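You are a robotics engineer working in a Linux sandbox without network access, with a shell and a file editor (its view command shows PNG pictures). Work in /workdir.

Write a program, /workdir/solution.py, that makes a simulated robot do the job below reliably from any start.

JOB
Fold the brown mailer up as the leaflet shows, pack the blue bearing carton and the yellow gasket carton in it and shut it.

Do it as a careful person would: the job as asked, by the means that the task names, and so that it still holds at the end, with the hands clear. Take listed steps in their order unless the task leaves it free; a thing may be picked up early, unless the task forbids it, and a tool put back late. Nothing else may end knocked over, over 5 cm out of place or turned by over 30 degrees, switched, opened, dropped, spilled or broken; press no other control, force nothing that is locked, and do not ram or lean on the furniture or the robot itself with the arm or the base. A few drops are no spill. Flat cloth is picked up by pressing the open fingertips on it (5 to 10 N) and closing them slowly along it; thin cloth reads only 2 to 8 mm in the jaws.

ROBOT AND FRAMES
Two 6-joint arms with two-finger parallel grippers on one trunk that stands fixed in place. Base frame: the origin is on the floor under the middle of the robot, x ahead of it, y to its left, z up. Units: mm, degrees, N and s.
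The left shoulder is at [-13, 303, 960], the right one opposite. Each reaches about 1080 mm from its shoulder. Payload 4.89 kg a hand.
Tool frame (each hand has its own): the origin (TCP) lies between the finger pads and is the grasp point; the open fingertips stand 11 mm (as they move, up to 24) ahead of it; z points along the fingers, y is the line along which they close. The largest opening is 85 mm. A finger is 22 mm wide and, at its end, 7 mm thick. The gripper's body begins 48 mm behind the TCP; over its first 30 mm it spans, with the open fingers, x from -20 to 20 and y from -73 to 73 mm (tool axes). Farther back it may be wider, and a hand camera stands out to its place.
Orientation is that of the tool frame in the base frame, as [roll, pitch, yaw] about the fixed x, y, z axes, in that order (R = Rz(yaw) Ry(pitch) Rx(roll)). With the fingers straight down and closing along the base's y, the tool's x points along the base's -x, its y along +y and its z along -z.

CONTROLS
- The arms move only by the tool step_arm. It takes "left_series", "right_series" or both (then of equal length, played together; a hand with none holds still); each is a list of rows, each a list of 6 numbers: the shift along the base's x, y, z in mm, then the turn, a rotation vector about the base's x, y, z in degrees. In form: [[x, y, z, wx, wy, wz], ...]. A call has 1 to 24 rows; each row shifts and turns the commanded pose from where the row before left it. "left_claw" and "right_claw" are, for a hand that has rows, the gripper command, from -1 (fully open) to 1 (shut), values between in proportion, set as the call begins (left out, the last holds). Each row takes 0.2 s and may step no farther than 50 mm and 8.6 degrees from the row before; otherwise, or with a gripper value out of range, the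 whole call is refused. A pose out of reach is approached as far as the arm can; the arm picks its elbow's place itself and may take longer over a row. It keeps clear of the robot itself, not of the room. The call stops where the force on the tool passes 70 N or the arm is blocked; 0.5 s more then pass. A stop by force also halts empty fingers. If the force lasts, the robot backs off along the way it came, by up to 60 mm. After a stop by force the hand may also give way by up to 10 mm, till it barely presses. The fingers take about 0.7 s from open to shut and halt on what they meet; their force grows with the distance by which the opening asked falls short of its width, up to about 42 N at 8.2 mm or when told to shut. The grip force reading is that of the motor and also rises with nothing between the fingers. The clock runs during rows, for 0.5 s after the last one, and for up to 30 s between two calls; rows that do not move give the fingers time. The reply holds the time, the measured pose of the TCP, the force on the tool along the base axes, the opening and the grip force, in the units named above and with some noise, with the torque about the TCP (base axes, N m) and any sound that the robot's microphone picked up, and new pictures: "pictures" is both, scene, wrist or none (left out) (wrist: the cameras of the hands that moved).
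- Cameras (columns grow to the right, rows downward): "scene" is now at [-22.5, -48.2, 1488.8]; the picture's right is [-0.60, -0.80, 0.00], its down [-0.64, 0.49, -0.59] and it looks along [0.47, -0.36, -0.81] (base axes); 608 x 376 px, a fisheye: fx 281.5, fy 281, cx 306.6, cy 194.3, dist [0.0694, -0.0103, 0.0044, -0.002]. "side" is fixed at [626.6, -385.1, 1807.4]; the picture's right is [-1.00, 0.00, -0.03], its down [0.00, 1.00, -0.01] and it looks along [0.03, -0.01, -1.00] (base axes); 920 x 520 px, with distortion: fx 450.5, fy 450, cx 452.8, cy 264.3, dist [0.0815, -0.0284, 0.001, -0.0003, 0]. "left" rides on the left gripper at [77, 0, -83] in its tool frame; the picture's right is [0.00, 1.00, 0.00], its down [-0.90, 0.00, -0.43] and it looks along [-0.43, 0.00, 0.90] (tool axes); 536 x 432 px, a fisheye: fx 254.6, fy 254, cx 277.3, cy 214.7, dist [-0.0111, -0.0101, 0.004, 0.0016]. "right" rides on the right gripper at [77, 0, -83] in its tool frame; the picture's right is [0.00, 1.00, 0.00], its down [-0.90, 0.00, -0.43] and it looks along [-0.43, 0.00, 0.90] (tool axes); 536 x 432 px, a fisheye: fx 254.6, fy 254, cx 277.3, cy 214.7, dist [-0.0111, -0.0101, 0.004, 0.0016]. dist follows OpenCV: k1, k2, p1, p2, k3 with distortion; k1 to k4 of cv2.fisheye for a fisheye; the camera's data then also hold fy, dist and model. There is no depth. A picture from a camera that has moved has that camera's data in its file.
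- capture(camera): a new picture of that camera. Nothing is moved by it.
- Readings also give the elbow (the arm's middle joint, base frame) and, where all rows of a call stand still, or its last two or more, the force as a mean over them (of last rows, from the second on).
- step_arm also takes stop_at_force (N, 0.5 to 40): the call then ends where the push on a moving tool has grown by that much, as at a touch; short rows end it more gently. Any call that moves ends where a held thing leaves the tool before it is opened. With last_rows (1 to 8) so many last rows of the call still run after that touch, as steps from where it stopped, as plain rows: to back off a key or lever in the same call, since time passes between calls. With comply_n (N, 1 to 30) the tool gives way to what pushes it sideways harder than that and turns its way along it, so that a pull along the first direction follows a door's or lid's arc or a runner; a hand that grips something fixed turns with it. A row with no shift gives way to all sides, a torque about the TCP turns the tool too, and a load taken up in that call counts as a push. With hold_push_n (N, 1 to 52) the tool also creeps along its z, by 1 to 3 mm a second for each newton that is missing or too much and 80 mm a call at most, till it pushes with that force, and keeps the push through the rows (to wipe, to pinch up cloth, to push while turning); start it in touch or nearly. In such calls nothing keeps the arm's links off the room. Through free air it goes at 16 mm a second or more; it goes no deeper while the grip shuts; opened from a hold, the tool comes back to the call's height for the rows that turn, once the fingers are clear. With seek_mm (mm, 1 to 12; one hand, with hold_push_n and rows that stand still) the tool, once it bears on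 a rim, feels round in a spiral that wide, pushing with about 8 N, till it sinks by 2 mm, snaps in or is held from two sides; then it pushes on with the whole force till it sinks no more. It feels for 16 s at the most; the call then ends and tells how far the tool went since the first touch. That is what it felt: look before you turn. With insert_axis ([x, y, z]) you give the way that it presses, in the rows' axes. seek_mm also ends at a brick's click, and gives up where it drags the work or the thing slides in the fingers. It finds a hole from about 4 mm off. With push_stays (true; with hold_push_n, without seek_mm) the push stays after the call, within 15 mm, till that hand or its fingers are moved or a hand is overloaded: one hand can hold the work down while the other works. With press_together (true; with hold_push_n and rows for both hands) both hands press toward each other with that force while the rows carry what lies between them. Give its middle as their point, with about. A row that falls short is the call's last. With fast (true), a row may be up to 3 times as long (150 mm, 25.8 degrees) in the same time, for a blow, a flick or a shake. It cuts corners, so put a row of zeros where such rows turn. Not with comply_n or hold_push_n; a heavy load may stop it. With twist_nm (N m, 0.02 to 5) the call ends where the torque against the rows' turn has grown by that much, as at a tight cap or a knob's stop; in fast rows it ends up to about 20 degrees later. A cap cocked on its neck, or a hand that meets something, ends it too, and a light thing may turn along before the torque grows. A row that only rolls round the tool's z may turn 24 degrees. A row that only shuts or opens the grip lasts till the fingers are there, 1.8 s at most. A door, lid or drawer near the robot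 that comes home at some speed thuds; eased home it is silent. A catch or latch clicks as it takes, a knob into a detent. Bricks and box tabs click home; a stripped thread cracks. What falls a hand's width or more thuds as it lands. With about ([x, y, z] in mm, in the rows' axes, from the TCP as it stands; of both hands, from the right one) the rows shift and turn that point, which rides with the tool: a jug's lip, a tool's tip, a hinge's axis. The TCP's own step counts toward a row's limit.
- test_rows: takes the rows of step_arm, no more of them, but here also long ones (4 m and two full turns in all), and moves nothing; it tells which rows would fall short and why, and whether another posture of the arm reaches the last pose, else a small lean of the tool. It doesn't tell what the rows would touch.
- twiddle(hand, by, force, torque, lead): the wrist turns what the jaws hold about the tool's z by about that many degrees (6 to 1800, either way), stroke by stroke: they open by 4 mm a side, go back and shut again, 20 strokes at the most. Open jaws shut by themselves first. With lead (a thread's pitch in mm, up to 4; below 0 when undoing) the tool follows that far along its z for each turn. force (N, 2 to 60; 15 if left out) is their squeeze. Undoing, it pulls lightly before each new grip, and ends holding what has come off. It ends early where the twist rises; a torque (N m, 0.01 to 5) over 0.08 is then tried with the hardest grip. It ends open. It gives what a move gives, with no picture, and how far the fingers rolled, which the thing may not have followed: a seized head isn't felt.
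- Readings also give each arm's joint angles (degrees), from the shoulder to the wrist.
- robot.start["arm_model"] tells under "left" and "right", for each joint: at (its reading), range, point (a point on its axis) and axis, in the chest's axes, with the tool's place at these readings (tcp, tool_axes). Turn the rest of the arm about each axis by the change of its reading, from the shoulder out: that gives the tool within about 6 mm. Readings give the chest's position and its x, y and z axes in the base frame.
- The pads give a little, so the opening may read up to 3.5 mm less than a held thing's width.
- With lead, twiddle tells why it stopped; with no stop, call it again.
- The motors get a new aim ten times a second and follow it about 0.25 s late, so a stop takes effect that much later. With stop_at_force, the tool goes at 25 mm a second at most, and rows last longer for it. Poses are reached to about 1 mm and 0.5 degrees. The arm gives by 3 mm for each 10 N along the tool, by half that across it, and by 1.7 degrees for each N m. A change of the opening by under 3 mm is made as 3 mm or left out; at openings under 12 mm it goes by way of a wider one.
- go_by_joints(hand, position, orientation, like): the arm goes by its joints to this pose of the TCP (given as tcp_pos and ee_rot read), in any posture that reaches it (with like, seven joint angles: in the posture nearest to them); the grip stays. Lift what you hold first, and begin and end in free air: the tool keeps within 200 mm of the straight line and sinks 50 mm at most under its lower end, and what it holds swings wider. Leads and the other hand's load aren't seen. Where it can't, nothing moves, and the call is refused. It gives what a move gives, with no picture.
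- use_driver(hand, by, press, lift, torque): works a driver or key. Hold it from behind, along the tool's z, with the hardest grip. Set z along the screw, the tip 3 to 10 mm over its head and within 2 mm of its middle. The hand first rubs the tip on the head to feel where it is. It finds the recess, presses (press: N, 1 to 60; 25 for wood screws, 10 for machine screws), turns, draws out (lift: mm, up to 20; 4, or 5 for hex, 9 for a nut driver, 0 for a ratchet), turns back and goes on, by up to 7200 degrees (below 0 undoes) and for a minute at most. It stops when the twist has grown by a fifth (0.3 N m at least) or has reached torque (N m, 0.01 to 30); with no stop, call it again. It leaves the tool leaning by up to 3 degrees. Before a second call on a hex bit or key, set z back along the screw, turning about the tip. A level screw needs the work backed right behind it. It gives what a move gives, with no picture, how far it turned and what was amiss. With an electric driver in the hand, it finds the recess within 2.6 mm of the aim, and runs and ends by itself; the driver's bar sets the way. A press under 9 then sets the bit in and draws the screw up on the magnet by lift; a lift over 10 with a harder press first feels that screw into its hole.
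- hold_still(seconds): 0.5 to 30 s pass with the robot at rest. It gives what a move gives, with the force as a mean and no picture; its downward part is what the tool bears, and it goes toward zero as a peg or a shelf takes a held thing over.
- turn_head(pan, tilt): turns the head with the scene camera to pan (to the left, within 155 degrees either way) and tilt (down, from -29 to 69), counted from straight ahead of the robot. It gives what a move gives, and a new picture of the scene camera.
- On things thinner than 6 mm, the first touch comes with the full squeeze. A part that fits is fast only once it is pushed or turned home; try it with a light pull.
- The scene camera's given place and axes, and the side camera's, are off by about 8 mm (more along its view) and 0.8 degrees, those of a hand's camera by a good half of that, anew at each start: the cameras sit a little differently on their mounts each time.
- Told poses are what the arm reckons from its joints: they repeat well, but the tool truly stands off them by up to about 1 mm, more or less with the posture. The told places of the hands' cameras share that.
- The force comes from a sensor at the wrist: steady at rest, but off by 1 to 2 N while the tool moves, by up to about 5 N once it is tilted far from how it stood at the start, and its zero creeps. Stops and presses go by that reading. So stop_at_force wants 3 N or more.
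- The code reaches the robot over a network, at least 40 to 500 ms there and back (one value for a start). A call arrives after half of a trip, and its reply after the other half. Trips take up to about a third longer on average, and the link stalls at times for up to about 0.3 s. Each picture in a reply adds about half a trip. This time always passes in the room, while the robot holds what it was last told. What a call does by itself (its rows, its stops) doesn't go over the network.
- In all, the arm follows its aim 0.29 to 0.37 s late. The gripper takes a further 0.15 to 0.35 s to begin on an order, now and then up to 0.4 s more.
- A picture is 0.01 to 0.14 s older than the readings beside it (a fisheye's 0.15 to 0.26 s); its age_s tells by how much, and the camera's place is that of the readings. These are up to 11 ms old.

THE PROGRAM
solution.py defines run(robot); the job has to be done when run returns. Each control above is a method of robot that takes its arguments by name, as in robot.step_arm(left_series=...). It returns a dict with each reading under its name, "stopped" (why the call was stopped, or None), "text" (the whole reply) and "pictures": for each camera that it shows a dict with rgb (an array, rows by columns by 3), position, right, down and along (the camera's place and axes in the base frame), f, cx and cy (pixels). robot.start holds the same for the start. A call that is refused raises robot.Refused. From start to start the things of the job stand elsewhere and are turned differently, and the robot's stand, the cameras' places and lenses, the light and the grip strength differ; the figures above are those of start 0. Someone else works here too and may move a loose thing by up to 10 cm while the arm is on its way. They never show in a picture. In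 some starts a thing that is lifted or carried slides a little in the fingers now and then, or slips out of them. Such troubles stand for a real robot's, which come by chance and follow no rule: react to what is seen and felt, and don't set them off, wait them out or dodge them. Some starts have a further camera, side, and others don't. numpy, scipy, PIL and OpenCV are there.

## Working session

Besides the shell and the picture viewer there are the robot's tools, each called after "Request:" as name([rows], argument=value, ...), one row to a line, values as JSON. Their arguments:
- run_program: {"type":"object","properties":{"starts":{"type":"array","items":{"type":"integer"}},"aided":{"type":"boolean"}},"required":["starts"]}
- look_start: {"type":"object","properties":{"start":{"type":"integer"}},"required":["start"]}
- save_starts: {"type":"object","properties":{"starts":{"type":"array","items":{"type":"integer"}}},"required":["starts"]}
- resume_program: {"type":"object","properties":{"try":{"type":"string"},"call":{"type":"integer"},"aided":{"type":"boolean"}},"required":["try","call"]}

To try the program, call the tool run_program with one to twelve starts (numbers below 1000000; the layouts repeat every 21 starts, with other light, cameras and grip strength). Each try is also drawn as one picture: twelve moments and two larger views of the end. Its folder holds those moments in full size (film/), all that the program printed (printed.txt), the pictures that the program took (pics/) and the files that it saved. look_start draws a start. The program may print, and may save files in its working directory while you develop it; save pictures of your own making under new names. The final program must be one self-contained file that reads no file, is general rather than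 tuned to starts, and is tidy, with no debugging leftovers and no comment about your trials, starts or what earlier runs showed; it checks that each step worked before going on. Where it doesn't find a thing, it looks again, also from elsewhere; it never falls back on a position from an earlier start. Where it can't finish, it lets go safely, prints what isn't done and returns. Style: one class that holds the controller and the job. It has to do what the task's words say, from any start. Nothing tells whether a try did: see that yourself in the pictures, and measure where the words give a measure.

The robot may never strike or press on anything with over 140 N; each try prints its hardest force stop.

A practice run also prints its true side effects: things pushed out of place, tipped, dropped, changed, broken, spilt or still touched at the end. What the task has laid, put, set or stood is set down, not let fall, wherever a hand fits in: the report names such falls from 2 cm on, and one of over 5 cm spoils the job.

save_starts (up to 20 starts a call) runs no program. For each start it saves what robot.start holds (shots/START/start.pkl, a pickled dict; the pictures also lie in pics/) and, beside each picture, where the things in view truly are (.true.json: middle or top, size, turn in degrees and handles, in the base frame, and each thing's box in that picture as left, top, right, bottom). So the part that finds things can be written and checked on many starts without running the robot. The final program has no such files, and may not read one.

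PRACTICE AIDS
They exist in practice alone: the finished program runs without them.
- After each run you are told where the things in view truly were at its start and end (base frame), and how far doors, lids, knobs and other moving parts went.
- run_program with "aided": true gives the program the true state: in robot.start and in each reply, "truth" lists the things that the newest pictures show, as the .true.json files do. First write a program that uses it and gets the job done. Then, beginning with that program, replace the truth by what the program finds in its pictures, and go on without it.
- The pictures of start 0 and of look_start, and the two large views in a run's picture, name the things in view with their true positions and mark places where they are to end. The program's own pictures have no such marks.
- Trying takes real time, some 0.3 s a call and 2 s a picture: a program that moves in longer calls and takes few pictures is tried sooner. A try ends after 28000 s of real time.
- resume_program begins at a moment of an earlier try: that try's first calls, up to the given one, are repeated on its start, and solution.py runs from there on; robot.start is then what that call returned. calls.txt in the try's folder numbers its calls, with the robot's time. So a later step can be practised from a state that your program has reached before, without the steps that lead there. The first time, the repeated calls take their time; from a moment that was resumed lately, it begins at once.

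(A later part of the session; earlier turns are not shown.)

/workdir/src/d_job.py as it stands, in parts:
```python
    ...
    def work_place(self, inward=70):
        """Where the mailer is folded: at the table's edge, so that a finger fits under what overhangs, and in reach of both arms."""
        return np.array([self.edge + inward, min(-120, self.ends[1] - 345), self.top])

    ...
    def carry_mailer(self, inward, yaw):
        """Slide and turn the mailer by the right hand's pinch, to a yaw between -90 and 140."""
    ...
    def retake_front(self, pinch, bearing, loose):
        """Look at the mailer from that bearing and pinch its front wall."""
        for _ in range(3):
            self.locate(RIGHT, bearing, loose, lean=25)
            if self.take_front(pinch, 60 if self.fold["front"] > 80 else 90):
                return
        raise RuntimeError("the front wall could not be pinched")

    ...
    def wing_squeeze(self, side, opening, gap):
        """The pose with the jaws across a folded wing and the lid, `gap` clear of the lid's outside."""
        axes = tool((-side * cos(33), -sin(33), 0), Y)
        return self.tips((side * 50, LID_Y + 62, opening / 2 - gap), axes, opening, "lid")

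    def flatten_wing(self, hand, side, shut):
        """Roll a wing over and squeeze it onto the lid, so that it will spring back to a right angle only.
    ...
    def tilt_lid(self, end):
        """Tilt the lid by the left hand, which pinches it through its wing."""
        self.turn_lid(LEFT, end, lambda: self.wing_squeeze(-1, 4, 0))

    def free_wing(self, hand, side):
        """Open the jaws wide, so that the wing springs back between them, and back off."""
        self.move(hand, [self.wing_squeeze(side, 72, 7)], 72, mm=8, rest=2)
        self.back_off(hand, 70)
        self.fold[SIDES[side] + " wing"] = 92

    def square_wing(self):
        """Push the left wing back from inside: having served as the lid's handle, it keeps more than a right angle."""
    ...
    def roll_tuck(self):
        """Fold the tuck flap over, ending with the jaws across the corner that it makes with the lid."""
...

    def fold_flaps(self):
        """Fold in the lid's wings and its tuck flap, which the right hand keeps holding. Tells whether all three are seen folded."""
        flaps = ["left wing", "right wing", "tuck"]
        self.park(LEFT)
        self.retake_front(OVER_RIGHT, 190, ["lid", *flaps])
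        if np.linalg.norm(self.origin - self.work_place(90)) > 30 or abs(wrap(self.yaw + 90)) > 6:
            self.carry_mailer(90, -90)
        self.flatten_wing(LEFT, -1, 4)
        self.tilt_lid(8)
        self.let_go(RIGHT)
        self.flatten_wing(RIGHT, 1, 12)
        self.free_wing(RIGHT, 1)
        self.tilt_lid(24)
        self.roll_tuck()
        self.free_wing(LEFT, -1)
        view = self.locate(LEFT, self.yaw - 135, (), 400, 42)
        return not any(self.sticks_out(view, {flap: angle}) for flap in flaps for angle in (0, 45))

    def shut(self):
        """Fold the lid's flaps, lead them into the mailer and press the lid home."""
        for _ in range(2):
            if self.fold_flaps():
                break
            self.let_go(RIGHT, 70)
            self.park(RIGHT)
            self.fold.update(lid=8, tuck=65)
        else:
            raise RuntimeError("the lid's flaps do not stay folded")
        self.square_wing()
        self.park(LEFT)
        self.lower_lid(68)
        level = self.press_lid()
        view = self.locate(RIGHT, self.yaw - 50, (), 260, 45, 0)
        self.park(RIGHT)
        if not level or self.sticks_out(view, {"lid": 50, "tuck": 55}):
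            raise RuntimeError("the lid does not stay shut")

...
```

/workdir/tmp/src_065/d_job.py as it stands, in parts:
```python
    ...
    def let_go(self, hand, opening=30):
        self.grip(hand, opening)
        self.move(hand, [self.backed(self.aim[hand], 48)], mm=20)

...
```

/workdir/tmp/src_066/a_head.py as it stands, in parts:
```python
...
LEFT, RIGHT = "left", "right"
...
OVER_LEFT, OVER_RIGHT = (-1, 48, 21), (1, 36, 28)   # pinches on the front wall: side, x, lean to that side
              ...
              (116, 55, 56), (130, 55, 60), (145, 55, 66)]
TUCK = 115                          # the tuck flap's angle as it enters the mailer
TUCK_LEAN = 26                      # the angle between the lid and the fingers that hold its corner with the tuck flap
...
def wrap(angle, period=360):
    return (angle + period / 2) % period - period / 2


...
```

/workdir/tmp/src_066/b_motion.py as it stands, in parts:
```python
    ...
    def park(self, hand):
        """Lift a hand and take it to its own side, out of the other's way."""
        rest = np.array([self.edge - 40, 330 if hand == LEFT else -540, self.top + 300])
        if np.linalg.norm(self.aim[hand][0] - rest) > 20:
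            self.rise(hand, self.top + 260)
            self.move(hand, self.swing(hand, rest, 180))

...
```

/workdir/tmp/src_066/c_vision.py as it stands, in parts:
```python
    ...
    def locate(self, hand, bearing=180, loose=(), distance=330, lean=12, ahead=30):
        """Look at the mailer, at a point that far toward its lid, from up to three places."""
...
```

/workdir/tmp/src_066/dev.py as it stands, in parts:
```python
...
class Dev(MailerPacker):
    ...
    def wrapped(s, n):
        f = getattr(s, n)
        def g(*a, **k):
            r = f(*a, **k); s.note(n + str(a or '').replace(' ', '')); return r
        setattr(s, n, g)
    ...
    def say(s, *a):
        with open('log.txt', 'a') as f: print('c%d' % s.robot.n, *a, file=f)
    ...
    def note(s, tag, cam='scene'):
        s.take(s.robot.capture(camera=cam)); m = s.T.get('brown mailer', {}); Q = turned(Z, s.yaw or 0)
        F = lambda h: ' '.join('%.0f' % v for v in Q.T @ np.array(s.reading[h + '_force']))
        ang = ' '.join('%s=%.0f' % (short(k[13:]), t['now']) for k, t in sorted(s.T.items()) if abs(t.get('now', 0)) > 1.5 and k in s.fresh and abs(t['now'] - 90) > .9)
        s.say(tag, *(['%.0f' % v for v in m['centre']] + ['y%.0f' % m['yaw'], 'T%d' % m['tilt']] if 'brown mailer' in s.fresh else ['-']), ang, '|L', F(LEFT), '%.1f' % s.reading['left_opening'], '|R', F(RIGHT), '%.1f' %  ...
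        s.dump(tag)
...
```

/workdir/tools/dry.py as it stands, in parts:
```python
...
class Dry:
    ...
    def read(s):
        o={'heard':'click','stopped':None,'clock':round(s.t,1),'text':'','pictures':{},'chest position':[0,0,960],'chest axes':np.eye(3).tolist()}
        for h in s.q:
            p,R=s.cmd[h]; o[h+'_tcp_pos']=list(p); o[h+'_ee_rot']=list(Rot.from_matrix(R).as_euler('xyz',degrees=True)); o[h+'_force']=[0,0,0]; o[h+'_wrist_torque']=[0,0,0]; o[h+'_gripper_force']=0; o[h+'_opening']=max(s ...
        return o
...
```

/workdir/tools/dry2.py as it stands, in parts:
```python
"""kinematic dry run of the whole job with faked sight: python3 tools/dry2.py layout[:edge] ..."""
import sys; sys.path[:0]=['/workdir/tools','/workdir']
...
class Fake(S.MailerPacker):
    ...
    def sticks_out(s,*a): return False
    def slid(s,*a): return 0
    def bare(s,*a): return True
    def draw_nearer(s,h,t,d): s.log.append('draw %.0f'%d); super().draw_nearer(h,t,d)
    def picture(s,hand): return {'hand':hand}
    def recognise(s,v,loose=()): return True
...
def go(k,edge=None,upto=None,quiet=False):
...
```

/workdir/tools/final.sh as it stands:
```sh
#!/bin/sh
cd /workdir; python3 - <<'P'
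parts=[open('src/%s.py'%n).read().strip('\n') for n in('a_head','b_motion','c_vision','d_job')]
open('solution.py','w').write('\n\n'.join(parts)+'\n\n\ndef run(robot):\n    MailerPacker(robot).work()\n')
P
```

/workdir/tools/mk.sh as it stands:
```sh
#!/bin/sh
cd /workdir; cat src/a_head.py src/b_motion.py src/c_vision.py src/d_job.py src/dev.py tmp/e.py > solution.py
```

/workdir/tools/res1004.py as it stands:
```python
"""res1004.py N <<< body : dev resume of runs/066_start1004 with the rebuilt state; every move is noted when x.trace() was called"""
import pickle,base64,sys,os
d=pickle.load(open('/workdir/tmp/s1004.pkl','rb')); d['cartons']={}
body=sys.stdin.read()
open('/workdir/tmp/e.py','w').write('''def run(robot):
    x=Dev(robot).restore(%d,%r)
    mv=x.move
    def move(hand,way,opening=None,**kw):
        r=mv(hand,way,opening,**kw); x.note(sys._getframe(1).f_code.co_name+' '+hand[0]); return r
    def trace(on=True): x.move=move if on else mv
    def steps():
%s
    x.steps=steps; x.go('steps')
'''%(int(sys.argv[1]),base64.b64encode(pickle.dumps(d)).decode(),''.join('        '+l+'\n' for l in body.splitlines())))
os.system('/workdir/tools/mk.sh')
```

```bash
cd /workdir; export PYTHONPATH=tools:$PYTHONPATH; python3 - <<'E'
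s=open('src/d_job.py').read()
a=s.index('    def fold_flaps('); b=s.index('        self.square_wing()\n        self.park(LEFT)')
s=s[:a]+'''    def fold_wings(self):
        """Fold in both wings; the left hand keeps the lid pinched through one. Tells whether that worked; if not, both hands have let go."""
        self.park(LEFT)
        self.retake_front(OVER_RIGHT, 190, ["lid", *FLAPS])
        if np.linalg.norm(self.origin - self.work_place(90)) > 30 or abs(wrap(self.yaw + 90)) > 6:
            self.carry_mailer(90, -90)
        if not self.flatten_wing(LEFT, -1, 4):
            self.free_wing(LEFT, -1)
            self.let_go(RIGHT)
            return False
        self.tilt_lid(8)
        self.let_go(RIGHT)
        flat = self.flatten_wing(RIGHT, 1, 12)
        self.free_wing(RIGHT, 1)
        if not flat:
            self.free_wing(LEFT, -1)
        return flat

    def fold_tuck(self):
        """Fold in the tuck flap and keep it in the right hand. Tells whether all flaps are then seen folded; if not, both hands have let go."""
        self.tilt_lid(24)
        self.roll_tuck()
        self.free_wing(LEFT, -1)
        view = self.locate(LEFT, self.yaw - 135, (), 400, 42)
        folded_in = not any(self.sticks_out(view, {flap: angle}) for flap in FLAPS for angle in (0, 45))
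        if not folded_in:
            self.let_go(RIGHT, 70)
            self.fold.update(lid=8, tuck=65)
        return folded_in

    def shut(self):
        """Fold the lid's flaps, lead them into the mailer and press the lid home."""
        for _ in range(3):
            if self.fold_wings() and self.fold_tuck():
                break
            self.park(RIGHT)
        else:
            raise RuntimeError("the lid's flaps do not stay folded")
'''+s[b:]
open('src/d_job.py','w').write(s)
s=open('src/a_head.py').read()
s=s.replace('''TUCK = 115  ''','''FLAPS = ["left wing", "right wing", "tuck"]     # what hangs on the lid
TUCK = 115  ''')
open('src/a_head.py','w').write(s)
s=open('tools/dry2.py').read()
s=s.replace("    def bare(s,*a): return True\n","    def bare(s,*a): return True\n    def flatten_wing(s,*a): super().flatten_wing(*a); return True\n")
open('tools/dry2.py','w').write(s)
E
python3 tools/res1004.py 260 <<'E'
x.pinch=OVER_RIGHT; trace()
x.say(x.flatten_wing(LEFT,-1,4)); x.tilt_lid(8); x.let_go(RIGHT)
x.say(x.flatten_wing(RIGHT,1,12)); x.free_wing(RIGHT,1)
E
python3 tools/dry2.py 0 | tail -12 | cut -c1-250;  Q=1 python3 tools/dry2.py 14:693 | cut -c1-200
```

```text
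lay_out        t  95 r err  0.0 jump   8 table   61 gap  257 body  341 sing  81 margins [141  58  59 142  71  95] box 202
lay_out        t  95 l err  0.0 jump  14 table   63 gap  174 body  340 sing  69 margins [127  51  31 153  59  98] box 240
raise_front    t 117 r err  0.0 jump  14 table   46 gap  166 body   12 sing  26 margins [124  43  37  32  16  48] box 99
raise_back     t 211 r err  0.0 jump  10 table   19 gap  203 body  315 sing  51 margins [156  55  53 117  80  33] box 44
raise_back     t 211 l err  0.0 jump  15 table   63 gap   96 body   26 sing  71 margins [114  24  38  27  61 167] box 2
fold_sides     t 417 l err  0.0 jump  19 table   19 gap   33 body   51 sing  48 margins [120  42  29  17  38  62] box 34
fold_sides     t 417 r err  0.0 jump   9 table   80 gap  301 body  239 sing  62 margins [148  62  45 103  60  33] box 44
pack_both      t 500 r err  0.0 jump   9 table   66 gap  335 body  351 sing  62 margins [134  64  55 134  78  78] box 49
pack_both      t 500 l err  0.0 jump  14 table   66 gap  268 body  312 sing  87 margins [134  47  30 144  77 139] box 48
shut           t 640 r err  0.0 jump  15 table   80 gap   51 body  178 sing  34 margins [141  73  38  75  70  78] box 94
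shut           t 640 l err  0.0 jump  13 table   63 gap   51 body   83 sing  33 margins [121  47  38  42  34  59] box 88
['pick blue lean0 w52', 'drag 24/24 230mm', 'pick blue lean0 w52', 'pick yellow lean0 w50']
14 edge 693 t704 l err0 jump18 gap38 margin4 r err0 jump16 gap51 margin14 ['pick blue lean0 w52', 'drag 0/0 67mm', 'drag -124/-137 0mm', 'drag 0/-14 0mm', 'drag 0/0 75mm', 'drag -14/-14 0mm', 'pick bl
```

Request:
resume_program(try="runs/066_start1004", call=260, aided=true)

```text
start 1004: the program ran to its end; ended at 659 s after 55 calls; force stops 0; side effects: spares box lid is still touched; spares box left dust is still touched; picture: runs/070_start1004/film.png
truly, at the start (base frame, mm): brown mailer middle [734.0, -297.0, 741.0], turned -107.0 degrees; blue bearing carton middle [871.0, 95.0, 749.0], turned -140.0 degrees; brown mailer inside top [738.0, -298.0, 743.0], turned -107.0 degrees; yellow gasket carton middle [705.0, -637.0, 750.0], turned -29.0 degrees; brown mailer right inner wall middle [676.0, -482.0, 741.0], turned to 0.0 degrees (shut 90.0, open 0.0); brown mailer right wall top middle [687.0, -449.0, 741.0], turned to 0.0 degrees (shut 90.0, open 0.0); brown mailer right front ear middle [617.0, -380.0, 741.0], turned to -0.0 degrees (shut 90.0, open 0.0); brown mailer right outer wall middle [697.0, -416.0, 741.0], turned to -0.0 degrees (shut 90.0, open 0.0); brown mailer left front ear middle [686.0, -161.0, 741.0], turned to -0.0 degrees (shut 90.0, open 0.0); brown mailer right back ear middle [783.0, -432.0, 741.0], turned to 0.0 degrees (shut 90.0, open 0.0); brown mailer left inner wall middle [792.0, -111.0, 741.0], turned to 0.0 degrees (shut 90.0, open 0.0); brown mailer left wall top middle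 [782.0, -144.0, 741.0], turned to 0.0 degrees (shut 90.0, open 0.0); brown mailer left outer wall middle [772.0, -177.0, 741.0], turned to -0.0 degrees (shut 90.0, open 0.0); brown mailer front wall middle [651.0, -270.0, 741.0], turned to 0.0 degrees (shut 90.0, open 0.0); brown mailer right lid wing middle [870.0, -449.0, 741.0], turned to 0.0 degrees (shut 90.0, open 0.0); brown mailer back wall middle [819.0, -323.0, 741.0], turned to -0.0 degrees (shut 90.0, open 0.0)
truly, at the end (base frame, mm): brown mailer middle [686.0, -125.0, 742.0], turned -90.0 degrees; blue bearing carton middle [685.0, -166.0, 752.0], turned -90.0 degrees; brown mailer inside top [690.0, -125.0, 743.0], turned -90.0 degrees; yellow gasket carton middle [685.0, -104.0, 753.0], turned 2.0 degrees; brown mailer left lid wing middle [731.0, -65.0, 859.0], turned to 172.0 degrees (shut 90.0, open 0.0); brown mailer right lid wing middle [712.0, -206.0, 857.0], turned to 89.8 degrees (shut 90.0, open 0.0); brown mailer lid middle [735.0, -124.0, 859.0], turned to 5.0 degrees (shut 90.0, open 0.0); brown mailer left wall top middle [685.0, -34.0, 805.0], turned to 87.7 degrees (shut 90.0, open 0.0); brown mailer tuck flap middle [727.0, -124.0, 942.0], turned to -1.2 degrees (shut 90.0, open 0.0); brown mailer right wall top middle [686.0, -215.0, 805.0], turned to 88.8 degrees (shut 90.0, open 0.0); brown mailer left inner wall middle [685.0, -38.0, 774.0], turned to 91.6 degrees (shut 90.0, open 0.0); brown mailer left outer wall middle [685.0, -31.0, 773.0], turned to 89.6 degrees (shut 90.0, open 0.0); brown mailer back wall middle [742.0, -124.0, 773.0], turned to 91.2 degrees (shut 90.0, open 0.0); brown mailer right outer wall middle [686.0, -218.0, 773.0], turned to 89.6 degrees (shut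 90.0, open 0.0); brown mailer right inner wall middle [686.0, -211.0, 774.0], turned to 90.6 degrees (shut 90.0, open 0.0); brown mailer front wall middle [629.0, -125.0, 773.0], turned to 90.6 degrees (shut 90.0, open 0.0)
truly, parts that move: brown mailer right inner wall turns from 90 (shut) to 0 (open) degrees: 0 at the start, 0 to 90.6 on the way, 90.6 at the end; brown mailer right wall top turns from 90 (shut) to 0 (open) degrees: 0 at the start, 0 to 88.8 on the way, 88.8 at the end; brown mailer right front ear turns from 90 (shut) to 0 (open) degrees: -0 at the start, -0 to -0 on the way, -0 at the end; brown mailer right outer wall turns from 90 (shut) to 0 (open) degrees: -0 at the start, -0 to 89.6 on the way, 89.6 at the end; brown mailer left front ear turns from 90 (shut) to 0 (open) degrees: -0 at the start, -0 to -0 on the way, -0 at the end; brown mailer right back ear turns from 90 (shut) to 0 (open) degrees: 0 at the start, 0 to 0 on the way, 0 at the end; brown mailer left inner wall turns from 90 (shut) to 0 (open) degrees: 0 at the start, 0 to 91.6 on the way, 91.6 at the end; brown mailer left wall top turns from 90 (shut) to 0 (open) degrees: 0 at the start, 0 to 87.7 on the way, 87.7 at the end
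```

```bash
cd /workdir; cat $(ls -d runs/*_start1004 | tail -1)/log.txt | sed 's/liw=92 //; s/lwt=88 //; s/rwt=89 //; s/flatten_wing/fw/'
```

```text
c262 fw l 684 -124 742 y-89 T0 l=-10 |L 1 -0 -0 0.0 |R -0 0 0 2.8
c264 fw l 684 -124 742 y-89 T0 l=-10 |L 2 -0 -1 0.0 |R -0 -0 -0 2.8
c266 fw l 684 -124 742 y-89 T0 bw=91 fw=91 llw=30 l=-3 |L 0 1 -1 0.0 |R 2 -1 -0 3.2
c268 fw l 684 -125 742 y-90 T0 bw=91 llw=109 l=-6 |L -1 0 -1 0.0 |R 3 0 -0 3.2
c270 fw l 684 -124 742 y-89 T0 llw=56 l=-9 |L 2 -0 -0 0.0 |R -0 -0 -1 2.8
c272 fw l 684 -124 742 y-89 T0 llw=56 l=-9 |L 2 0 -0 55.2 |R 1 -0 -0 2.8
c274 fw l 684 -124 742 y-89 T0 llw=92 l=-7 |L 1 0 -0 55.2 |R 2 -0 -1 2.8
c276 fw l 685 -124 742 y-90 T0 llw=128 l=-9 |L 1 -0 -0 55.2 |R 2 1 -0 3.2
c278 fw l 685 -125 742 y-90 T0 llw=140 l=-12 |L 1 -0 -1 36.3 |R 1 1 -1 3.2
c280 fw l 684 -124 742 y-90 T0 llw=156 l=-11 |L 1 -1 1 20.0 |R 1 0 -1 3.2
c282 fw l 684 -124 742 y-90 T0 llw=172 l=-11 |L 3 -1 2 8.5 |R 1 0 -1 3.2
c282 True
c284 turn_lid l 684 -124 741 y-89 T0 llw=172 l=4 |L 1 0 2 8.5 |R 2 1 -0 3.2
c286 grip r 684 -124 741 y-89 T0 bw=91 llw=172 l=4 |L 1 0 2 8.5 |R 0 0 -1 29.9
c288 back_off r 684 -124 741 y-89 T0 bw=91 llw=172 l=4 |L 1 -0 3 8.5 |R 0 0 -1 29.9
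c290 fw r 684 -124 741 y-89 T0 bw=91 llw=172 l=4 |L 1 -0 2 8.5 |R -1 -0 -1 0.0
c292 fw r 685 -125 741 y-89 T0 bw=91 llw=172 l=4 |L 2 1 2 8.5 |R 1 1 -0 0.0
c294 fw r 685 -123 742 y-91 T0 bw=91 llw=172 l=5 rlw=41 |L 1 -1 -0 8.5 |R 2 2 0 0.0
c296 fw r 685 -123 742 y-90 T0 bw=91 llw=172 l=5 rlw=105 |L -0 0 0 8.5 |R 2 1 -1 0.0
c298 fw r 686 -124 742 y-89 T0 bw=91 llw=172 l=5 rlw=53 |L 1 0 0 8.5 |R -0 -0 -1 0.0
c300 fw r 686 -124 742 y-89 T0 bw=91 llw=172 l=5 rlw=53 |L 1 -0 0 8.5 |R 1 -1 -1 55.2
c302 fw r 686 -124 742 y-89 T0 bw=91 llw=172 l=5 |L 1 -0 0 8.5 |R 2 1 -1 55.2
c304 fw r 686 -124 742 y-89 T0 bw=91 llw=172 l=4 rlw=121 |L -0 1 0 8.5 |R 1 -1 -1 55.7
c306 fw r 684 -125 742 y-89 T0 bw=91 llw=172 l=4 rlw=138 |L 0 -1 1 8.5 |R 2 2 -2 37.3
c308 fw r 685 -124 742 y-90 T0 bw=91 llw=172 l=5 rlw=154 |L 1 -1 0 8.5 |R 1 2 1 20.7
c310 fw r 684 -124 742 y-91 T0 bw=91 llw=172 l=6 rlw=166 |L 1 -2 -0 8.5 |R 0 2 0 12.0
c310 True
c312 free_wing r 686 -124 742 y-90 T0 bw=91 llw=172 l=5 |L 1 0 0 8.5 |R 0 1 -1 72.0
c314 back_off r 686 -125 742 y-90 T0 bw=91 llw=172 l=5 |L 1 0 0 8.5 |R 0 0 -1 72.0
c315 end 686 -125 742 y-90 T0 bw=91 llw=172 l=5 |L 1 0 0 8.5 |R 0 0 -1 72.0
```

```bash
cd /workdir; export PYTHONPATH=tools:$PYTHONPATH; python3 tools/res1004.py 268 <<'E'
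x.pinch=OVER_RIGHT
x.move(LEFT,[x.wing_squeeze(-1,4,0)],4,mm=4,rest=1); x.note('squeezed')
x.free_wing(LEFT,-1); x.note('freed'); x.let_go(RIGHT); x.note('let go'); x.park(RIGHT)
for n in ('retake_front','flatten_wing','roll_tuck','lower_lid','press_lid'): x.wrapped(n)
x.shut()
E
```

```text
(no output)
```

Request:
resume_program(try="runs/066_start1004", call=268, aided=true)

```text
start 1004: the program ran to its end; ended at 784 s after 89 calls; force stops 0; side effects: none; picture: runs/071_start1004/film.png
truly, at the start (base frame, mm): brown mailer middle [734.0, -297.0, 741.0], turned -107.0 degrees; blue bearing carton middle [871.0, 95.0, 749.0], turned -140.0 degrees; brown mailer inside top [738.0, -298.0, 743.0], turned -107.0 degrees; yellow gasket carton middle [705.0, -637.0, 750.0], turned -29.0 degrees; brown mailer right inner wall middle [676.0, -482.0, 741.0], turned to 0.0 degrees (shut 90.0, open 0.0); brown mailer right wall top middle [687.0, -449.0, 741.0], turned to 0.0 degrees (shut 90.0, open 0.0); brown mailer right front ear middle [617.0, -380.0, 741.0], turned to -0.0 degrees (shut 90.0, open 0.0); brown mailer right outer wall middle [697.0, -416.0, 741.0], turned to -0.0 degrees (shut 90.0, open 0.0); brown mailer left front ear middle [686.0, -161.0, 741.0], turned to -0.0 degrees (shut 90.0, open 0.0); brown mailer right back ear middle [783.0, -432.0, 741.0], turned to 0.0 degrees (shut 90.0, open 0.0); brown mailer left inner wall middle [792.0, -111.0, 741.0], turned to 0.0 degrees (shut 90.0, open 0.0); brown mailer left wall top middle [782.0, -144.0, 741.0], turned to 0.0 degrees (shut 90.0, open 0.0); brown mailer left outer wall middle [772.0, -177.0, 741.0], turned to -0.0 degrees (shut 90.0, open 0.0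); brown mailer front wall middle [651.0, -270.0, 741.0], turned to 0.0 degrees (shut 90.0, open 0.0); brown mailer right lid wing middle [870.0, -449.0, 741.0], turned to 0.0 degrees (shut 90.0, open 0.0); brown mailer back wall middle [819.0, -323.0, 741.0], turned to -0.0 degrees (shut 90.0, open 0.0)
truly, at the end (base frame, mm): brown mailer middle [686.0, -127.0, 741.0], turned -89.0 degrees; blue bearing carton middle [683.0, -170.0, 752.0], turned -90.0 degrees; brown mailer inside top [690.0, -127.0, 743.0], turned -89.0 degrees; yellow gasket carton middle [685.0, -108.0, 753.0], turned 1.0 degrees; brown mailer right wall top middle [687.0, -218.0, 805.0], turned to 88.8 degrees (shut 90.0, open 0.0); brown mailer right outer wall middle [687.0, -221.0, 773.0], turned to 89.6 degrees (shut 90.0, open 0.0); brown mailer right inner wall middle [687.0, -214.0, 774.0], turned to 90.6 degrees (shut 90.0, open 0.0); brown mailer right lid wing middle [688.0, -209.0, 779.0], turned to 91.6 degrees (shut 90.0, open 0.0)
truly, parts that move: brown mailer right inner wall turns from 90 (shut) to 0 (open) degrees: 0 at the start, 0 to 90.6 on the way, 90.6 at the end; brown mailer right wall top turns from 90 (shut) to 0 (open) degrees: 0 at the start, 0 to 88.8 on the way, 88.8 at the end; brown mailer right front ear turns from 90 (shut) to 0 (open) degrees: -0 at the start, -0 to 89.5 on the way, 89.5 at the end; brown mailer right outer wall turns from 90 (shut) to 0 (open) degrees: -0 at the start, -0 to 89.6 on the way, 89.6 at the end; brown mailer left front ear turns from 90 (shut) to 0 (open) degrees: -0 at the start, -0 to -0 on the way, -0 at the end; brown mailer right back ear turns from 90 (shut) to 0 (open) degrees: 0 at the start, 0 to 0 on the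 way, 0 at the end; brown mailer left inner wall turns from 90 (shut) to 0 (open) degrees: 0 at the start, 0 to 91.6 on the way, 91.6 at the end; brown mailer left wall top turns from 90 (shut) to 0 (open) degrees: 0 at the start, 0 to 87.7 on the way, 87.7 at the end
```

```bash
cd /workdir; cat $(ls -d runs/*_start1004 | tail -1)/log.txt | sed 's/liw=92 //; s/lwt=88 //; s/rwt=89 //; s/flatten_wing/fw/'
```

```text
c270 squeezed 689 -129 748 y-94 T4 bw=88 fw=91 llw=86 l=-5 |L -4 -0 2 31.3 |R 4 0 -1 3.9
c273 freed 686 -123 750 y-91 T5 bw=91 llw=49 l=2 |L 2 0 -1 73.6 |R 0 -0 1 3.2
c276 let go 686 -124 741 y-91 T0 bw=91 llw=49 l=2 |L 2 -0 -1 72.9 |R 0 0 -1 29.9
c282 #1 retake_front r 0.91 (686 -124 -91) err -0.2 -0.4 0.5 moved 2.1 0.4 -0.7 l=3/2 lw=94/49 rw=1/0 t=-2/-1
c287 retake_front((1,36,28),190,['lid','leftwing','rightwing','tuck']) 687 -124 741 y-91 T0 bw=91 llw=49 l=2 |L 0 -1 -0 72.9 |R 1 1 -0 2.8
c299 fw('left',-1,4) 687 -124 742 y-91 T0 llw=172 |L 0 -0 0 8.1 |R 1 1 -1 2.8
c314 fw('right',1,12) 686 -125 742 y-91 T0 bw=91 llw=172 l=5 rlw=169 |L 1 -2 -0 8.1 |R 1 2 -1 10.3
c328 roll_tuck 685 -126 741 y-89 T0 bw=91 llw=172 l=20 rlw=92 tf=114 |L 3 -1 1 8.1 |R -0 2 1 36.8
c333 #2 fold_tuck l 0.83 (685 -127 -89) err -0.0 0.0 -0.5 moved -0.9 -2.5 1.0
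c333   sticks lw -370/370 False
c333   sticks lw 0/0 False
c333   sticks rw -39/83 False
c333   sticks rw -159/161 False
c333   sticks t -1606/4706 False
c333   sticks t -332/432 False
c343 lower_lid(68,) 688 -128 741 y-89 T0 bw=91 llw=92 l=66 rlw=92 tf=111 |L 1 -0 0 0.0 |R -0 -1 1 36.3
c349   touch press_lid True 1.0
c351 press_lid 686 -127 741 y-89 T0 bw=91 llw=92 l=91 rlw=92 tf=88 |L 1 -0 -0 0.0 |R 0 -1 -1 34.7
c354 #3 shut r 0.99 (686 -127 -89) err -1.1 -0.9 0.1 moved -0.1 -0.9 0.6
c356   sticks l t -6204/7138 False
c357 end 686 -127 741 y-89 T0 rlw=92 |L 1 -0 -0 0.0 |R -0 -0 -1 34.7
```

```bash
cd /workdir; sh tools/final.sh; cp solution.py tmp/final_2.py; rm -rf tmp/src_072; cp -r src tmp/src_072; tail -8 solution.py; awk 'length>150' solution.py | wc -l; python3 -m pyflakes solution.py 2>&1 | head
```

```text
                print(f"Stopped: {error}. Not done: {', '.join(name for _, name in steps)}.")
                return
            del steps[0]
        print("The mailer is folded, packed and shut.")


def run(robot):
    MailerPacker(robot).work()
0
python3.13: No module named pyflakes
```

Request:
run_program(starts=[1012,1013,1014,1015,1016,1017,1018,1019,1020,1021,1022,1023])

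```text
start 1012: the program ran to its end; ended at 827 s after 317 calls; force stops 0; side effects: none; picture: runs/072_start1012/film.png
truly, at the start (base frame, mm): brown mailer middle [789.0, -264.0, 741.0], turned -86.0 degrees; blue bearing carton middle [809.0, 65.0, 749.0], turned 123.0 degrees; brown mailer inside top [793.0, -263.0, 743.0], turned -86.0 degrees; yellow gasket carton middle [760.0, -614.0, 750.0], turned 70.0 degrees; brown mailer right front ear middle [710.0, -384.0, 741.0], turned to -0.0 degrees (shut 90.0, open 0.0); brown mailer left inner wall middle [777.0, -70.0, 741.0], turned to 0.0 degrees (shut 90.0, open 0.0); brown mailer left front ear middle [695.0, -154.0, 741.0], turned to -0.0 degrees (shut 90.0, open 0.0); brown mailer left wall top middle [779.0, -104.0, 741.0], turned to 0.0 degrees (shut 90.0, open 0.0); brown mailer front wall middle [701.0, -269.0, 741.0], turned to 0.0 degrees (shut 90.0, open 0.0); brown mailer left outer wall middle [781.0, -139.0, 741.0], turned to -0.0 degrees (shut 90.0, open 0.0)
truly, at the end (base frame, mm): brown mailer middle [731.0, -129.0, 741.0], turned -89.0 degrees; blue bearing carton middle [726.0, -168.0, 752.0], turned -179.0 degrees; brown mailer inside top [735.0, -129.0, 743.0], turned -89.0 degrees; yellow gasket carton middle [727.0, -105.0, 753.0], turned 1.0 degrees; brown mailer right wall top middle [732.0, -219.0, 805.0], turned to 88.4 degrees (shut 90.0, open 0.0); brown mailer right front ear middle [701.0, -220.0, 772.0], turned to 89.5 degrees (shut 90.0, open 0.0); brown mailer right outer wall middle [732.0, -223.0, 773.0], turned to 89.6 degrees (shut 90.0, open 0.0); brown mailer right inner wall middle [732.0, -216.0, 774.0], turned to 91.0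 degrees (shut 90.0, open 0.0); brown mailer right lid wing middle [733.0, -211.0, 779.0], turned to 91.5 degrees (shut 90.0, open 0.0); brown mailer right back ear middle [763.0, -219.0, 771.0], turned to 89.5 degrees (shut 90.0, open 0.0)
truly, parts that move: brown mailer right front ear turns from 90 (shut) to 0 (open) degrees: -0 at the start, -0 to 169 on the way, 89.5 at the end; brown mailer left inner wall turns from 90 (shut) to 0 (open) degrees: 0 at the start, 0 to 110.1 on the way, 92.1 at the end; brown mailer left front ear turns from 90 (shut) to 0 (open) degrees: -0 at the start, -0 to 172 on the way, 89.5 at the end; brown mailer left wall top turns from 90 (shut) to 0 (open) degrees: 0 at the start, 0 to 99.1 on the way, 87.2 at the end; brown mailer front wall turns from 90 (shut) to 0 (open) degrees: 0 at the start, 0 to 99.4 on the way, 89.3 at the end; brown mailer left outer wall turns from 90 (shut) to 0 (open) degrees: -0 at the start, -0 to 90.5 on the way, 89.6 at the end; brown mailer left back ear turns from 90 (shut) to 0 (open) degrees: 0 at the start, -76.7 to 157.7 on the way, 89.5 at the end; brown mailer right inner wall turns from 90 (shut) to 0 (open) degrees: 0 at the start, 0 to 104.4 on the way, 91 at the end
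The mailer is folded, packed and shut.

start 1013: the program ran to its end; ended at 795 s after 351 calls; force stops 0; side effects: none; picture: runs/072_start1013/film.png
truly, at the start (base frame, mm): brown mailer middle [816.0, -298.0, 741.0], turned 32.0 degrees; blue bearing carton middle [686.0, 21.0, 749.0], turned -173.0 degrees; brown mailer inside top [814.0, -295.0, 743.0], turned 32.0 degrees; yellow gasket carton middle [863.0, -637.0, 750.0], turned 169.0 degrees; brown mailer tuck flap middle [680.0, -80.0, 741.0], turned to -0.0 degrees (shut 90.0, open 0.0); brown mailer left inner wall middle [651.0, -401.0, 741.0], turned to 0.0 degrees (shut 90.0, open 0.0); brown mailer left lid wing middle [634.0, -206.0, 741.0], turned to 0.0 degrees (shut 90.0, open 0.0); brown mailer lid middle [724.0, -150.0, 741.0], turned to -0.0 degrees (shut 90.0, open 0.0); brown mailer left wall top middle [680.0, -383.0, 741.0], turned to 0.0 degrees (shut 90.0, open 0.0); brown mailer left outer wall middle [710.0, -364.0, 741.0], turned to -0.0 degrees (shut 90.0, open 0.0); brown mailer left back ear middle [673.0, -285.0, 741.0], turned to 0.0 degrees (shut 90.0, open 0.0); brown mailer right lid wing middle [813.0, -94.0, 741.0], turned to 0.0 degrees (shut 90.0, open 0.0); brown mailer back wall middle [769.0, -223.0, 741.0], turned to -0.0 degrees (shut 90.0, open 0.0); brown mailer left front ear middle [764.0, -432.0, 741.0], turned to -0.0 degrees (shut 90.0, open 0.0)
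truly, at the end (base frame, mm): brown mailer middle [684.0, -132.0, 741.0], turned -90.0 degrees; blue bearing carton middle [682.0, -172.0, 752.0], turned -180.0 degrees; brown mailer inside top [688.0, -132.0, 743.0], turned -90.0 degrees; yellow gasket carton middle [683.0, -110.0, 753.0], turned 180.0 degrees; brown mailer right wall top middle [684.0, -222.0, 804.0], turned to 90.6 degrees (shut 90.0, open 0.0); brown mailer right front ear middle [652.0, -222.0, 772.0], turned to 89.5 degrees (shut 90.0, open 0.0); brown mailer right outer wall middle [684.0, -226.0, 773.0], turned to 89.6 degrees (shut 90.0, open 0.0); brown mailer right lid wing middle [685.0, -215.0, 779.0], turned to 89.1 degrees (shut 90.0, open 0.0); brown mailer right inner wall middle [684.0, -219.0, 773.0], turned to 88.8 degrees (shut 90.0, open 0.0); brown mailer right back ear middle [715.0, -222.0, 771.0], turned to 89.5 degrees (shut 90.0, open 0.0)
truly, parts that move: brown mailer tuck flap turns from 90 (shut) to 0 (open) degrees: -0 at the start, -3.6 to 114.9 on the way, 88.3 at the end; brown mailer left inner wall turns from 90 (shut) to 0 (open) degrees: 0 at the start, 0 to 106.3 on the way, 91.9 at the end; brown mailer left lid wing turns from 90 (shut) to 0 (open) degrees: 0 at the start, 0 to 172 on the way, 92.4 at the end; brown mailer lid turns from 90 (shut) to 0 (open) degrees: -0 at the start, -23.3 to 91.3 on the way, 91.3 at the end; brown mailer left wall top turns from 90 (shut) to 0 (open) degrees: 0 at the start, 0 to 98.9 on the way, 87.4 at the end; brown mailer left outer wall turns from 90 (shut) to 0 (open) degrees: -0 at the start, -0 to 90.5 on the way, 89.6 at the end; brown mailer left back ear turns from 90 (shut) to 0 (open) degrees: 0 at the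 start, -77.6 to 161.7 on the way, 89.5 at the end; brown mailer right lid wing turns from 90 (shut) to 0 (open) degrees: 0 at the start, 0 to 165.8 on the way, 89.1 at the end
The mailer is folded, packed and shut.

start 1014: the program ran to its end; ended at 741 s after 349 calls; force stops 0; side effects: none; picture: runs/072_start1014/film.png
truly, at the start (base frame, mm): brown mailer middle [832.0, -298.0, 741.0], turned -165.0 degrees; blue bearing carton middle [830.0, 0.0, 749.0], turned -102.0 degrees; brown mailer inside top [833.0, -302.0, 743.0], turned -165.0 degrees; yellow gasket carton middle [682.0, -467.0, 750.0], turned 108.0 degrees; brown mailer right front ear middle [698.0, -245.0, 741.0], turned to -0.0 degrees (shut 90.0, open 0.0); brown mailer front wall middle [809.0, -214.0, 741.0], turned to 0.0 degrees (shut 90.0, open 0.0); brown mailer right inner wall middle [645.0, -350.0, 741.0], turned to 0.0 degrees (shut 90.0, open 0.0); brown mailer right wall top middle [678.0, -341.0, 741.0], turned to 0.0 degrees (shut 90.0, open 0.0); brown mailer right back ear middle [744.0, -412.0, 741.0], turned to 0.0 degrees (shut 90.0, open 0.0); brown mailer right outer wall middle [712.0, -331.0, 741.0], turned to -0.0 degrees (shut 90.0, open 0.0); brown mailer right lid wing middle [777.0, -495.0, 741.0], turned to 0.0 degrees (shut 90.0, open 0.0); brown mailer left front ear middle [920.0, -184.0, 741.0], turned to -0.0 degrees (shut 90.0, open 0.0)
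truly, at the end (base frame, mm): brown mailer middle [680.0, -129.0, 741.0], turned -90.0 degrees; blue bearing carton middle [675.0, -173.0, 752.0], turned -91.0 degrees; brown mailer inside top [684.0, -129.0, 743.0], turned -90.0 degrees; yellow gasket carton middle [678.0, -106.0, 753.0], turned -179.0 degrees; brown mailer right wall top middle [680.0, -219.0, 805.0], turned to 88.5 degrees (shut 90.0, open 0.0); brown mailer right front ear middle [648.0, -219.0, 772.0], turned to 89.5 degrees (shut 90.0, open 0.0); brown mailer right outer wall middle [680.0, -222.0, 773.0], turned to 89.6 degrees (shut 90.0, open 0.0); brown mailer right inner wall middle [680.0, -215.0, 774.0], turned to 90.8 degrees (shut 90.0, open 0.0); brown mailer right lid wing middle [681.0, -210.0, 779.0], turned to 91.5 degrees (shut 90.0, open 0.0); brown mailer right back ear middle [711.0, -219.0, 771.0], turned to 89.5 degrees (shut 90.0, open 0.0)
truly, parts that move: brown mailer right front ear turns from 90 (shut) to 0 (open) degrees: -0 at the start, -0 to 170.2 on the way, 89.5 at the end; brown mailer front wall turns from 90 (shut) to 0 (open) degrees: 0 at the start, 0 to 99.5 on the way, 89.3 at the end; brown mailer right inner wall turns from 90 (shut) to 0 (open) degrees: 0 at the start, 0 to 108.3 on the way, 90.8 at the end; brown mailer right wall top turns from 90 (shut) to 0 (open) degrees: 0 at the start, 0 to 99 on the way, 88.5 at the end; brown mailer right back ear turns from 90 (shut) to 0 (open) degrees: 0 at the start, -77 to 162.5 on the way, 89.5 at the end; brown mailer right outer wall turns from 90 (shut) to 0 (open) degrees: -0 at the start, -0 to 90.5 on the way, 89.6 at the end; brown mailer right lid wing turns from 90 (shut) to 0 (open) degrees: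 0 at the start, 0 to 167.3 on the way, 91.5 at the end; brown mailer left front ear turns from 90 (shut) to 0 (open) degrees: -0 at the start, -0 to 171.2 on the way, 89.5 at the end
The mailer is folded, packed and shut.

start 1015: the program ran to its end; ended at 749 s after 346 calls; force stops 0; side effects: none; picture: runs/072_start1015/film.png
truly, at the start (base frame, mm): brown mailer middle [762.0, -359.0, 741.0], turned -47.0 degrees; blue bearing carton middle [753.0, -29.0, 749.0], turned -46.0 degrees; brown mailer inside top [765.0, -357.0, 743.0], turned -47.0 degrees; yellow gasket carton middle [775.0, -723.0, 750.0], turned -64.0 degrees; brown mailer left front ear middle [621.0, -333.0, 741.0], turned to -0.0 degrees (shut 90.0, open 0.0); brown mailer left inner wall middle [631.0, -216.0, 741.0], turned to 0.0 degrees (shut 90.0, open 0.0); brown mailer front wall middle [698.0, -419.0, 741.0], turned to 0.0 degrees (shut 90.0, open 0.0); brown mailer left wall top middle [654.0, -241.0, 741.0], turned to 0.0 degrees (shut 90.0, open 0.0); brown mailer left outer wall middle [678.0, -267.0, 741.0], turned to -0.0 degrees (shut 90.0, open 0.0); brown mailer left back ear middle [749.0, -216.0, 741.0], turned to 0.0 degrees (shut 90.0, open 0.0); brown mailer right front ear middle [776.0, -503.0, 741.0], turned to -0.0 degrees (shut 90.0, open 0.0); brown mailer left lid wing middle [820.0, -164.0, 741.0], turned to 0.0 degrees (shut 90.0, open 0.0)
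truly, at the end (base frame, mm): brown mailer middle [684.0, -158.0, 741.0], turned -90.0 degrees; blue bearing carton middle [678.0, -197.0, 752.0], turned -1.0 degrees; brown mailer inside top [688.0, -158.0, 743.0], turned -90.0 degrees; yellow gasket carton middle [680.0, -135.0, 753.0], turned 0.0 degrees; brown mailer right wall top middle [684.0, -248.0, 805.0], turned to 89.4 degrees (shut 90.0, open 0.0); brown mailer right front ear middle [652.0, -248.0, 772.0], turned to 89.5 degrees (shut 90.0, open 0.0); brown mailer right outer wall middle [684.0, -251.0, 773.0], turned to 89.6 degrees (shut 90.0, open 0.0); brown mailer right inner wall middle [684.0, -244.0, 774.0], turned to 90.0 degrees (shut 90.0, open 0.0); brown mailer right lid wing middle [685.0, -240.0, 779.0], turned to 90.4 degrees (shut 90.0, open 0.0); brown mailer right back ear middle [715.0, -248.0, 771.0], turned to 89.5 degrees (shut 90.0, open 0.0)
truly, parts that move: brown mailer left front ear turns from 90 (shut) to 0 (open) degrees: -0 at the start, -0 to 169.9 on the way, 89.5 at the end; brown mailer left inner wall turns from 90 (shut) to 0 (open) degrees: 0 at the start, 0 to 106.9 on the way, 91.4 at the end; brown mailer front wall turns from 90 (shut) to 0 (open) degrees: 0 at the start, 0 to 99.2 on the way, 89.3 at the end; brown mailer left wall top turns from 90 (shut) to 0 (open) degrees: 0 at the start, 0 to 99 on the way, 87.9 at the end; brown mailer left outer wall turns from 90 (shut) to 0 (open) degrees: -0 at the start, -0 to 90.5 on the way, 89.6 at the end; brown mailer left back ear turns from 90 (shut) to 0 (open) degrees: 0 at the start, -76.3 to 163.5 on the way, 89.5 at the end; brown mailer right front ear turns from 90 (shut) to 0 (open) degrees: -0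 at the start, -0 to 170.7 on the way, 89.5 at the end; brown mailer left lid wing turns from 90 (shut) to 0 (open) degrees: 0 at the start, 0 to 172 on the way, 90.7 at the end
The mailer is folded, packed and shut.

start 1016: the program ran to its end; ended at 834 s after 327 calls; force stops 0; side effects: none; picture: runs/072_start1016/film.png
truly, at the start (base frame, mm): brown mailer middle [751.0, -303.0, 741.0], turned -106.0 degrees; blue bearing carton middle [672.0, 2.0, 749.0], turned 16.0 degrees; brown mailer inside top [755.0, -304.0, 743.0], turned -106.0 degrees; yellow gasket carton middle [783.0, -611.0, 750.0], turned 66.0 degrees; brown mailer left front ear middle [699.0, -168.0, 741.0], turned to -0.0 degrees (shut 90.0, open 0.0); brown mailer right front ear middle [636.0, -389.0, 741.0], turned to -0.0 degrees (shut 90.0, open 0.0); brown mailer front wall middle [666.0, -278.0, 741.0], turned to 0.0 degrees (shut 90.0, open 0.0); brown mailer left inner wall middle [804.0, -116.0, 741.0], turned to 0.0 degrees (shut 90.0, open 0.0); brown mailer left wall top middle [795.0, -149.0, 741.0], turned to 0.0 degrees (shut 90.0, open 0.0); brown mailer right inner wall middle [697.0, -489.0, 741.0], turned to 0.0 degrees (shut 90.0, open 0.0); brown mailer left outer wall middle [785.0, -183.0, 741.0], turned to -0.0 degrees (shut 90.0, open 0.0); brown mailer right wall top middle [706.0, -456.0, 741.0], turned to 0.0 degrees (shut 90.0, open 0.0); brown mailer right outer wall middle [716.0, -423.0, 741.0], turned to -0.0 degrees (shut 90.0, open 0.0)
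truly, at the end (base frame, mm): brown mailer middle [680.0, -128.0, 741.0], turned -90.0 degrees; blue bearing carton middle [677.0, -167.0, 752.0], turned 89.0 degrees; brown mailer inside top [684.0, -128.0, 743.0], turned -90.0 degrees; yellow gasket carton middle [679.0, -105.0, 753.0], turned 0.0 degrees; brown mailer right wall top middle [680.0, -218.0, 805.0], turned to 89.3 degrees (shut 90.0, open 0.0); brown mailer right front ear middle [648.0, -218.0, 772.0], turned to 89.5 degrees (shut 90.0, open 0.0); brown mailer right outer wall middle [680.0, -221.0, 773.0], turned to 89.6 degrees (shut 90.0, open 0.0); brown mailer right inner wall middle [680.0, -214.0, 774.0], turned to 90.1 degrees (shut 90.0, open 0.0); brown mailer right lid wing middle [681.0, -209.0, 779.0], turned to 92.7 degrees (shut 90.0, open 0.0); brown mailer right back ear middle [711.0, -218.0, 771.0], turned to 89.5 degrees (shut 90.0, open 0.0)
truly, parts that move: brown mailer left front ear turns from 90 (shut) to 0 (open) degrees: -0 at the start, -0 to 171.1 on the way, 89.5 at the end; brown mailer right front ear turns from 90 (shut) to 0 (open) degrees: -0 at the start, -0 to 171.4 on the way, 89.5 at the end; brown mailer front wall turns from 90 (shut) to 0 (open) degrees: 0 at the start, 0 to 98.8 on the way, 89.3 at the end; brown mailer left inner wall turns from 90 (shut) to 0 (open) degrees: 0 at the start, 0 to 109.5 on the way, 91.9 at the end; brown mailer left wall top turns from 90 (shut) to 0 (open) degrees: 0 at the start, 0 to 99 on the way, 87.4 at the end; brown mailer right inner wall turns from 90 (shut) to 0 (open) degrees: 0 at the start, 0 to 99.7 on the way, 90.1 at the end; brown mailer left outer wall turns from 90 (shut) to 0 (open) degrees: -0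 at the start, -0 to 90.5 on the way, 89.6 at the end; brown mailer right wall top turns from 90 (shut) to 0 (open) degrees: 0 at the start, 0 to 98.9 on the way, 89.3 at the end
The mailer is folded, packed and shut.

start 1017: the program ran to its end; ended at 761 s after 364 calls; force stops 0; side effects: none; picture: runs/072_start1017/film.png
truly, at the start (base frame, mm): brown mailer middle [716.0, -250.0, 741.0], turned -119.0 degrees; blue bearing carton middle [879.0, 42.0, 749.0], turned -95.0 degrees; brown mailer inside top [720.0, -252.0, 743.0], turned -119.0 degrees; yellow gasket carton middle [730.0, -572.0, 750.0], turned -115.0 degrees; brown mailer right inner wall middle [622.0, -420.0, 741.0], turned to 0.0 degrees (shut 90.0, open 0.0); brown mailer right wall top middle [639.0, -390.0, 741.0], turned to 0.0 degrees (shut 90.0, open 0.0); brown mailer right outer wall middle [656.0, -359.0, 741.0], turned to -0.0 degrees (shut 90.0, open 0.0); brown mailer right back ear middle [737.0, -392.0, 741.0], turned to 0.0 degrees (shut 90.0, open 0.0); brown mailer right front ear middle [585.0, -308.0, 741.0], turned to -0.0 degrees (shut 90.0, open 0.0); brown mailer left front ear middle [696.0, -107.0, 741.0], turned to -0.0 degrees (shut 90.0, open 0.0); brown mailer right lid wing middle [818.0, -426.0, 741.0], turned to 0.0 degrees (shut 90.0, open 0.0); brown mailer front wall middle [639.0, -207.0, 741.0], turned to 0.0 degrees (shut 90.0, open 0.0); brown mailer left wall top middle [793.0, -110.0, 741.0], turned to 0.0 degrees (shut 90.0, open 0.0); brown mailer left outer wall middle [777.0, -140.0, 741.0], turned to -0.0 degrees (shut 90.0, open 0.0); brown mailer left inner wall middle [810.0, -80.0, 741.0], turned to 0.0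 degrees (shut 90.0, open 0.0); brown mailer back wall middle [793.0, -292.0, 741.0], turned to -0.0 degrees (shut 90.0, open 0.0)
truly, at the end (base frame, mm): brown mailer middle [679.0, -131.0, 741.0], turned -87.0 degrees; blue bearing carton middle [676.0, -172.0, 752.0], turned -88.0 degrees; brown mailer inside top [683.0, -131.0, 743.0], turned -87.0 degrees; yellow gasket carton middle [677.0, -109.0, 753.0], turned -178.0 degrees; brown mailer right wall top middle [683.0, -221.0, 805.0], turned to 89.2 degrees (shut 90.0, open 0.0); brown mailer right front ear middle [651.0, -223.0, 772.0], turned to 89.5 degrees (shut 90.0, open 0.0); brown mailer right outer wall middle [683.0, -224.0, 773.0], turned to 89.6 degrees (shut 90.0, open 0.0); brown mailer right inner wall middle [683.0, -217.0, 774.0], turned to 90.1 degrees (shut 90.0, open 0.0); brown mailer right lid wing middle [684.0, -213.0, 779.0], turned to 90.5 degrees (shut 90.0, open 0.0); brown mailer right back ear middle [714.0, -219.0, 771.0], turned to 89.5 degrees (shut 90.0, open 0.0)
truly, parts that move: brown mailer right inner wall turns from 90 (shut) to 0 (open) degrees: 0 at the start, 0 to 105.8 on the way, 90.1 at the end; brown mailer right wall top turns from 90 (shut) to 0 (open) degrees: 0 at the start, 0 to 98.8 on the way, 89.2 at the end; brown mailer right outer wall turns from 90 (shut) to 0 (open) degrees: -0 at the start, -0 to 90.5 on the way, 89.6 at the end; brown mailer right back ear turns from 90 (shut) to 0 (open) degrees: 0 at the start, -76.1 to 162 on the way, 89.5 at the end; brown mailer right front ear turns from 90 (shut) to 0 (open) degrees: -0 at the start, -0 to 169.6 on the way, 89.5 at the end; brown mailer left front ear turns from 90 (shut) to 0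 (open) degrees: -0 at the start, -0 to 170.7 on the way, 89.5 at the end; brown mailer right lid wing turns from 90 (shut) to 0 (open) degrees: 0 at the start, 0 to 166.3 on the way, 90.5 at the end; brown mailer front wall turns from 90 (shut) to 0 (open) degrees: 0 at the start, 0 to 98.9 on the way, 89.3 at the end
The mailer is folded, packed and shut.

start 1018: the program ran to its end; ended at 770 s after 364 calls; force stops 0; side effects: none; picture: runs/072_start1018/film.png
truly, at the start (base frame, mm): brown mailer middle [819.0, -237.0, 741.0], turned 103.0 degrees; blue bearing carton middle [683.0, -85.0, 749.0], turned -41.0 degrees; brown mailer inside top [815.0, -238.0, 743.0], turned 103.0 degrees; yellow gasket carton middle [807.0, -676.0, 750.0], turned 127.0 degrees; brown mailer tuck flap middle [568.0, -293.0, 741.0], turned to -0.0 degrees (shut 90.0, open 0.0); brown mailer left lid wing middle [672.0, -378.0, 741.0], turned to 0.0 degrees (shut 90.0, open 0.0); brown mailer lid middle [649.0, -275.0, 741.0], turned to -0.0 degrees (shut 90.0, open 0.0); brown mailer right lid wing middle [626.0, -172.0, 741.0], turned to 0.0 degrees (shut 90.0, open 0.0); brown mailer left back ear middle [760.0, -368.0, 741.0], turned to 0.0 degrees (shut 90.0, open 0.0); brown mailer right inner wall middle [777.0, -47.0, 741.0], turned to 0.0 degrees (shut 90.0, open 0.0); brown mailer right back ear middle [709.0, -144.0, 741.0], turned to 0.0 degrees (shut 90.0, open 0.0); brown mailer back wall middle [733.0, -256.0, 741.0], turned to -0.0 degrees (shut 90.0, open 0.0); brown mailer right wall top middle [784.0, -81.0, 741.0], turned to 0.0 degrees (shut 90.0, open 0.0); brown mailer right outer wall middle [792.0, -115.0, 741.0],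 turned to -0.0 degrees (shut 90.0, open 0.0)
truly, at the end (base frame, mm): brown mailer middle [685.0, -128.0, 741.0], turned -89.0 degrees; blue bearing carton middle [683.0, -168.0, 752.0], turned 1.0 degrees; brown mailer inside top [689.0, -128.0, 743.0], turned -89.0 degrees; yellow gasket carton middle [682.0, -107.0, 753.0], turned -179.0 degrees; brown mailer right wall top middle [687.0, -218.0, 805.0], turned to 87.8 degrees (shut 90.0, open 0.0); brown mailer right front ear middle [655.0, -219.0, 772.0], turned to 89.5 degrees (shut 90.0, open 0.0); brown mailer right outer wall middle [687.0, -222.0, 773.0], turned to 89.6 degrees (shut 90.0, open 0.0); brown mailer right inner wall middle [687.0, -215.0, 774.0], turned to 91.6 degrees (shut 90.0, open 0.0); brown mailer right lid wing middle [687.0, -211.0, 779.0], turned to 89.1 degrees (shut 90.0, open 0.0)
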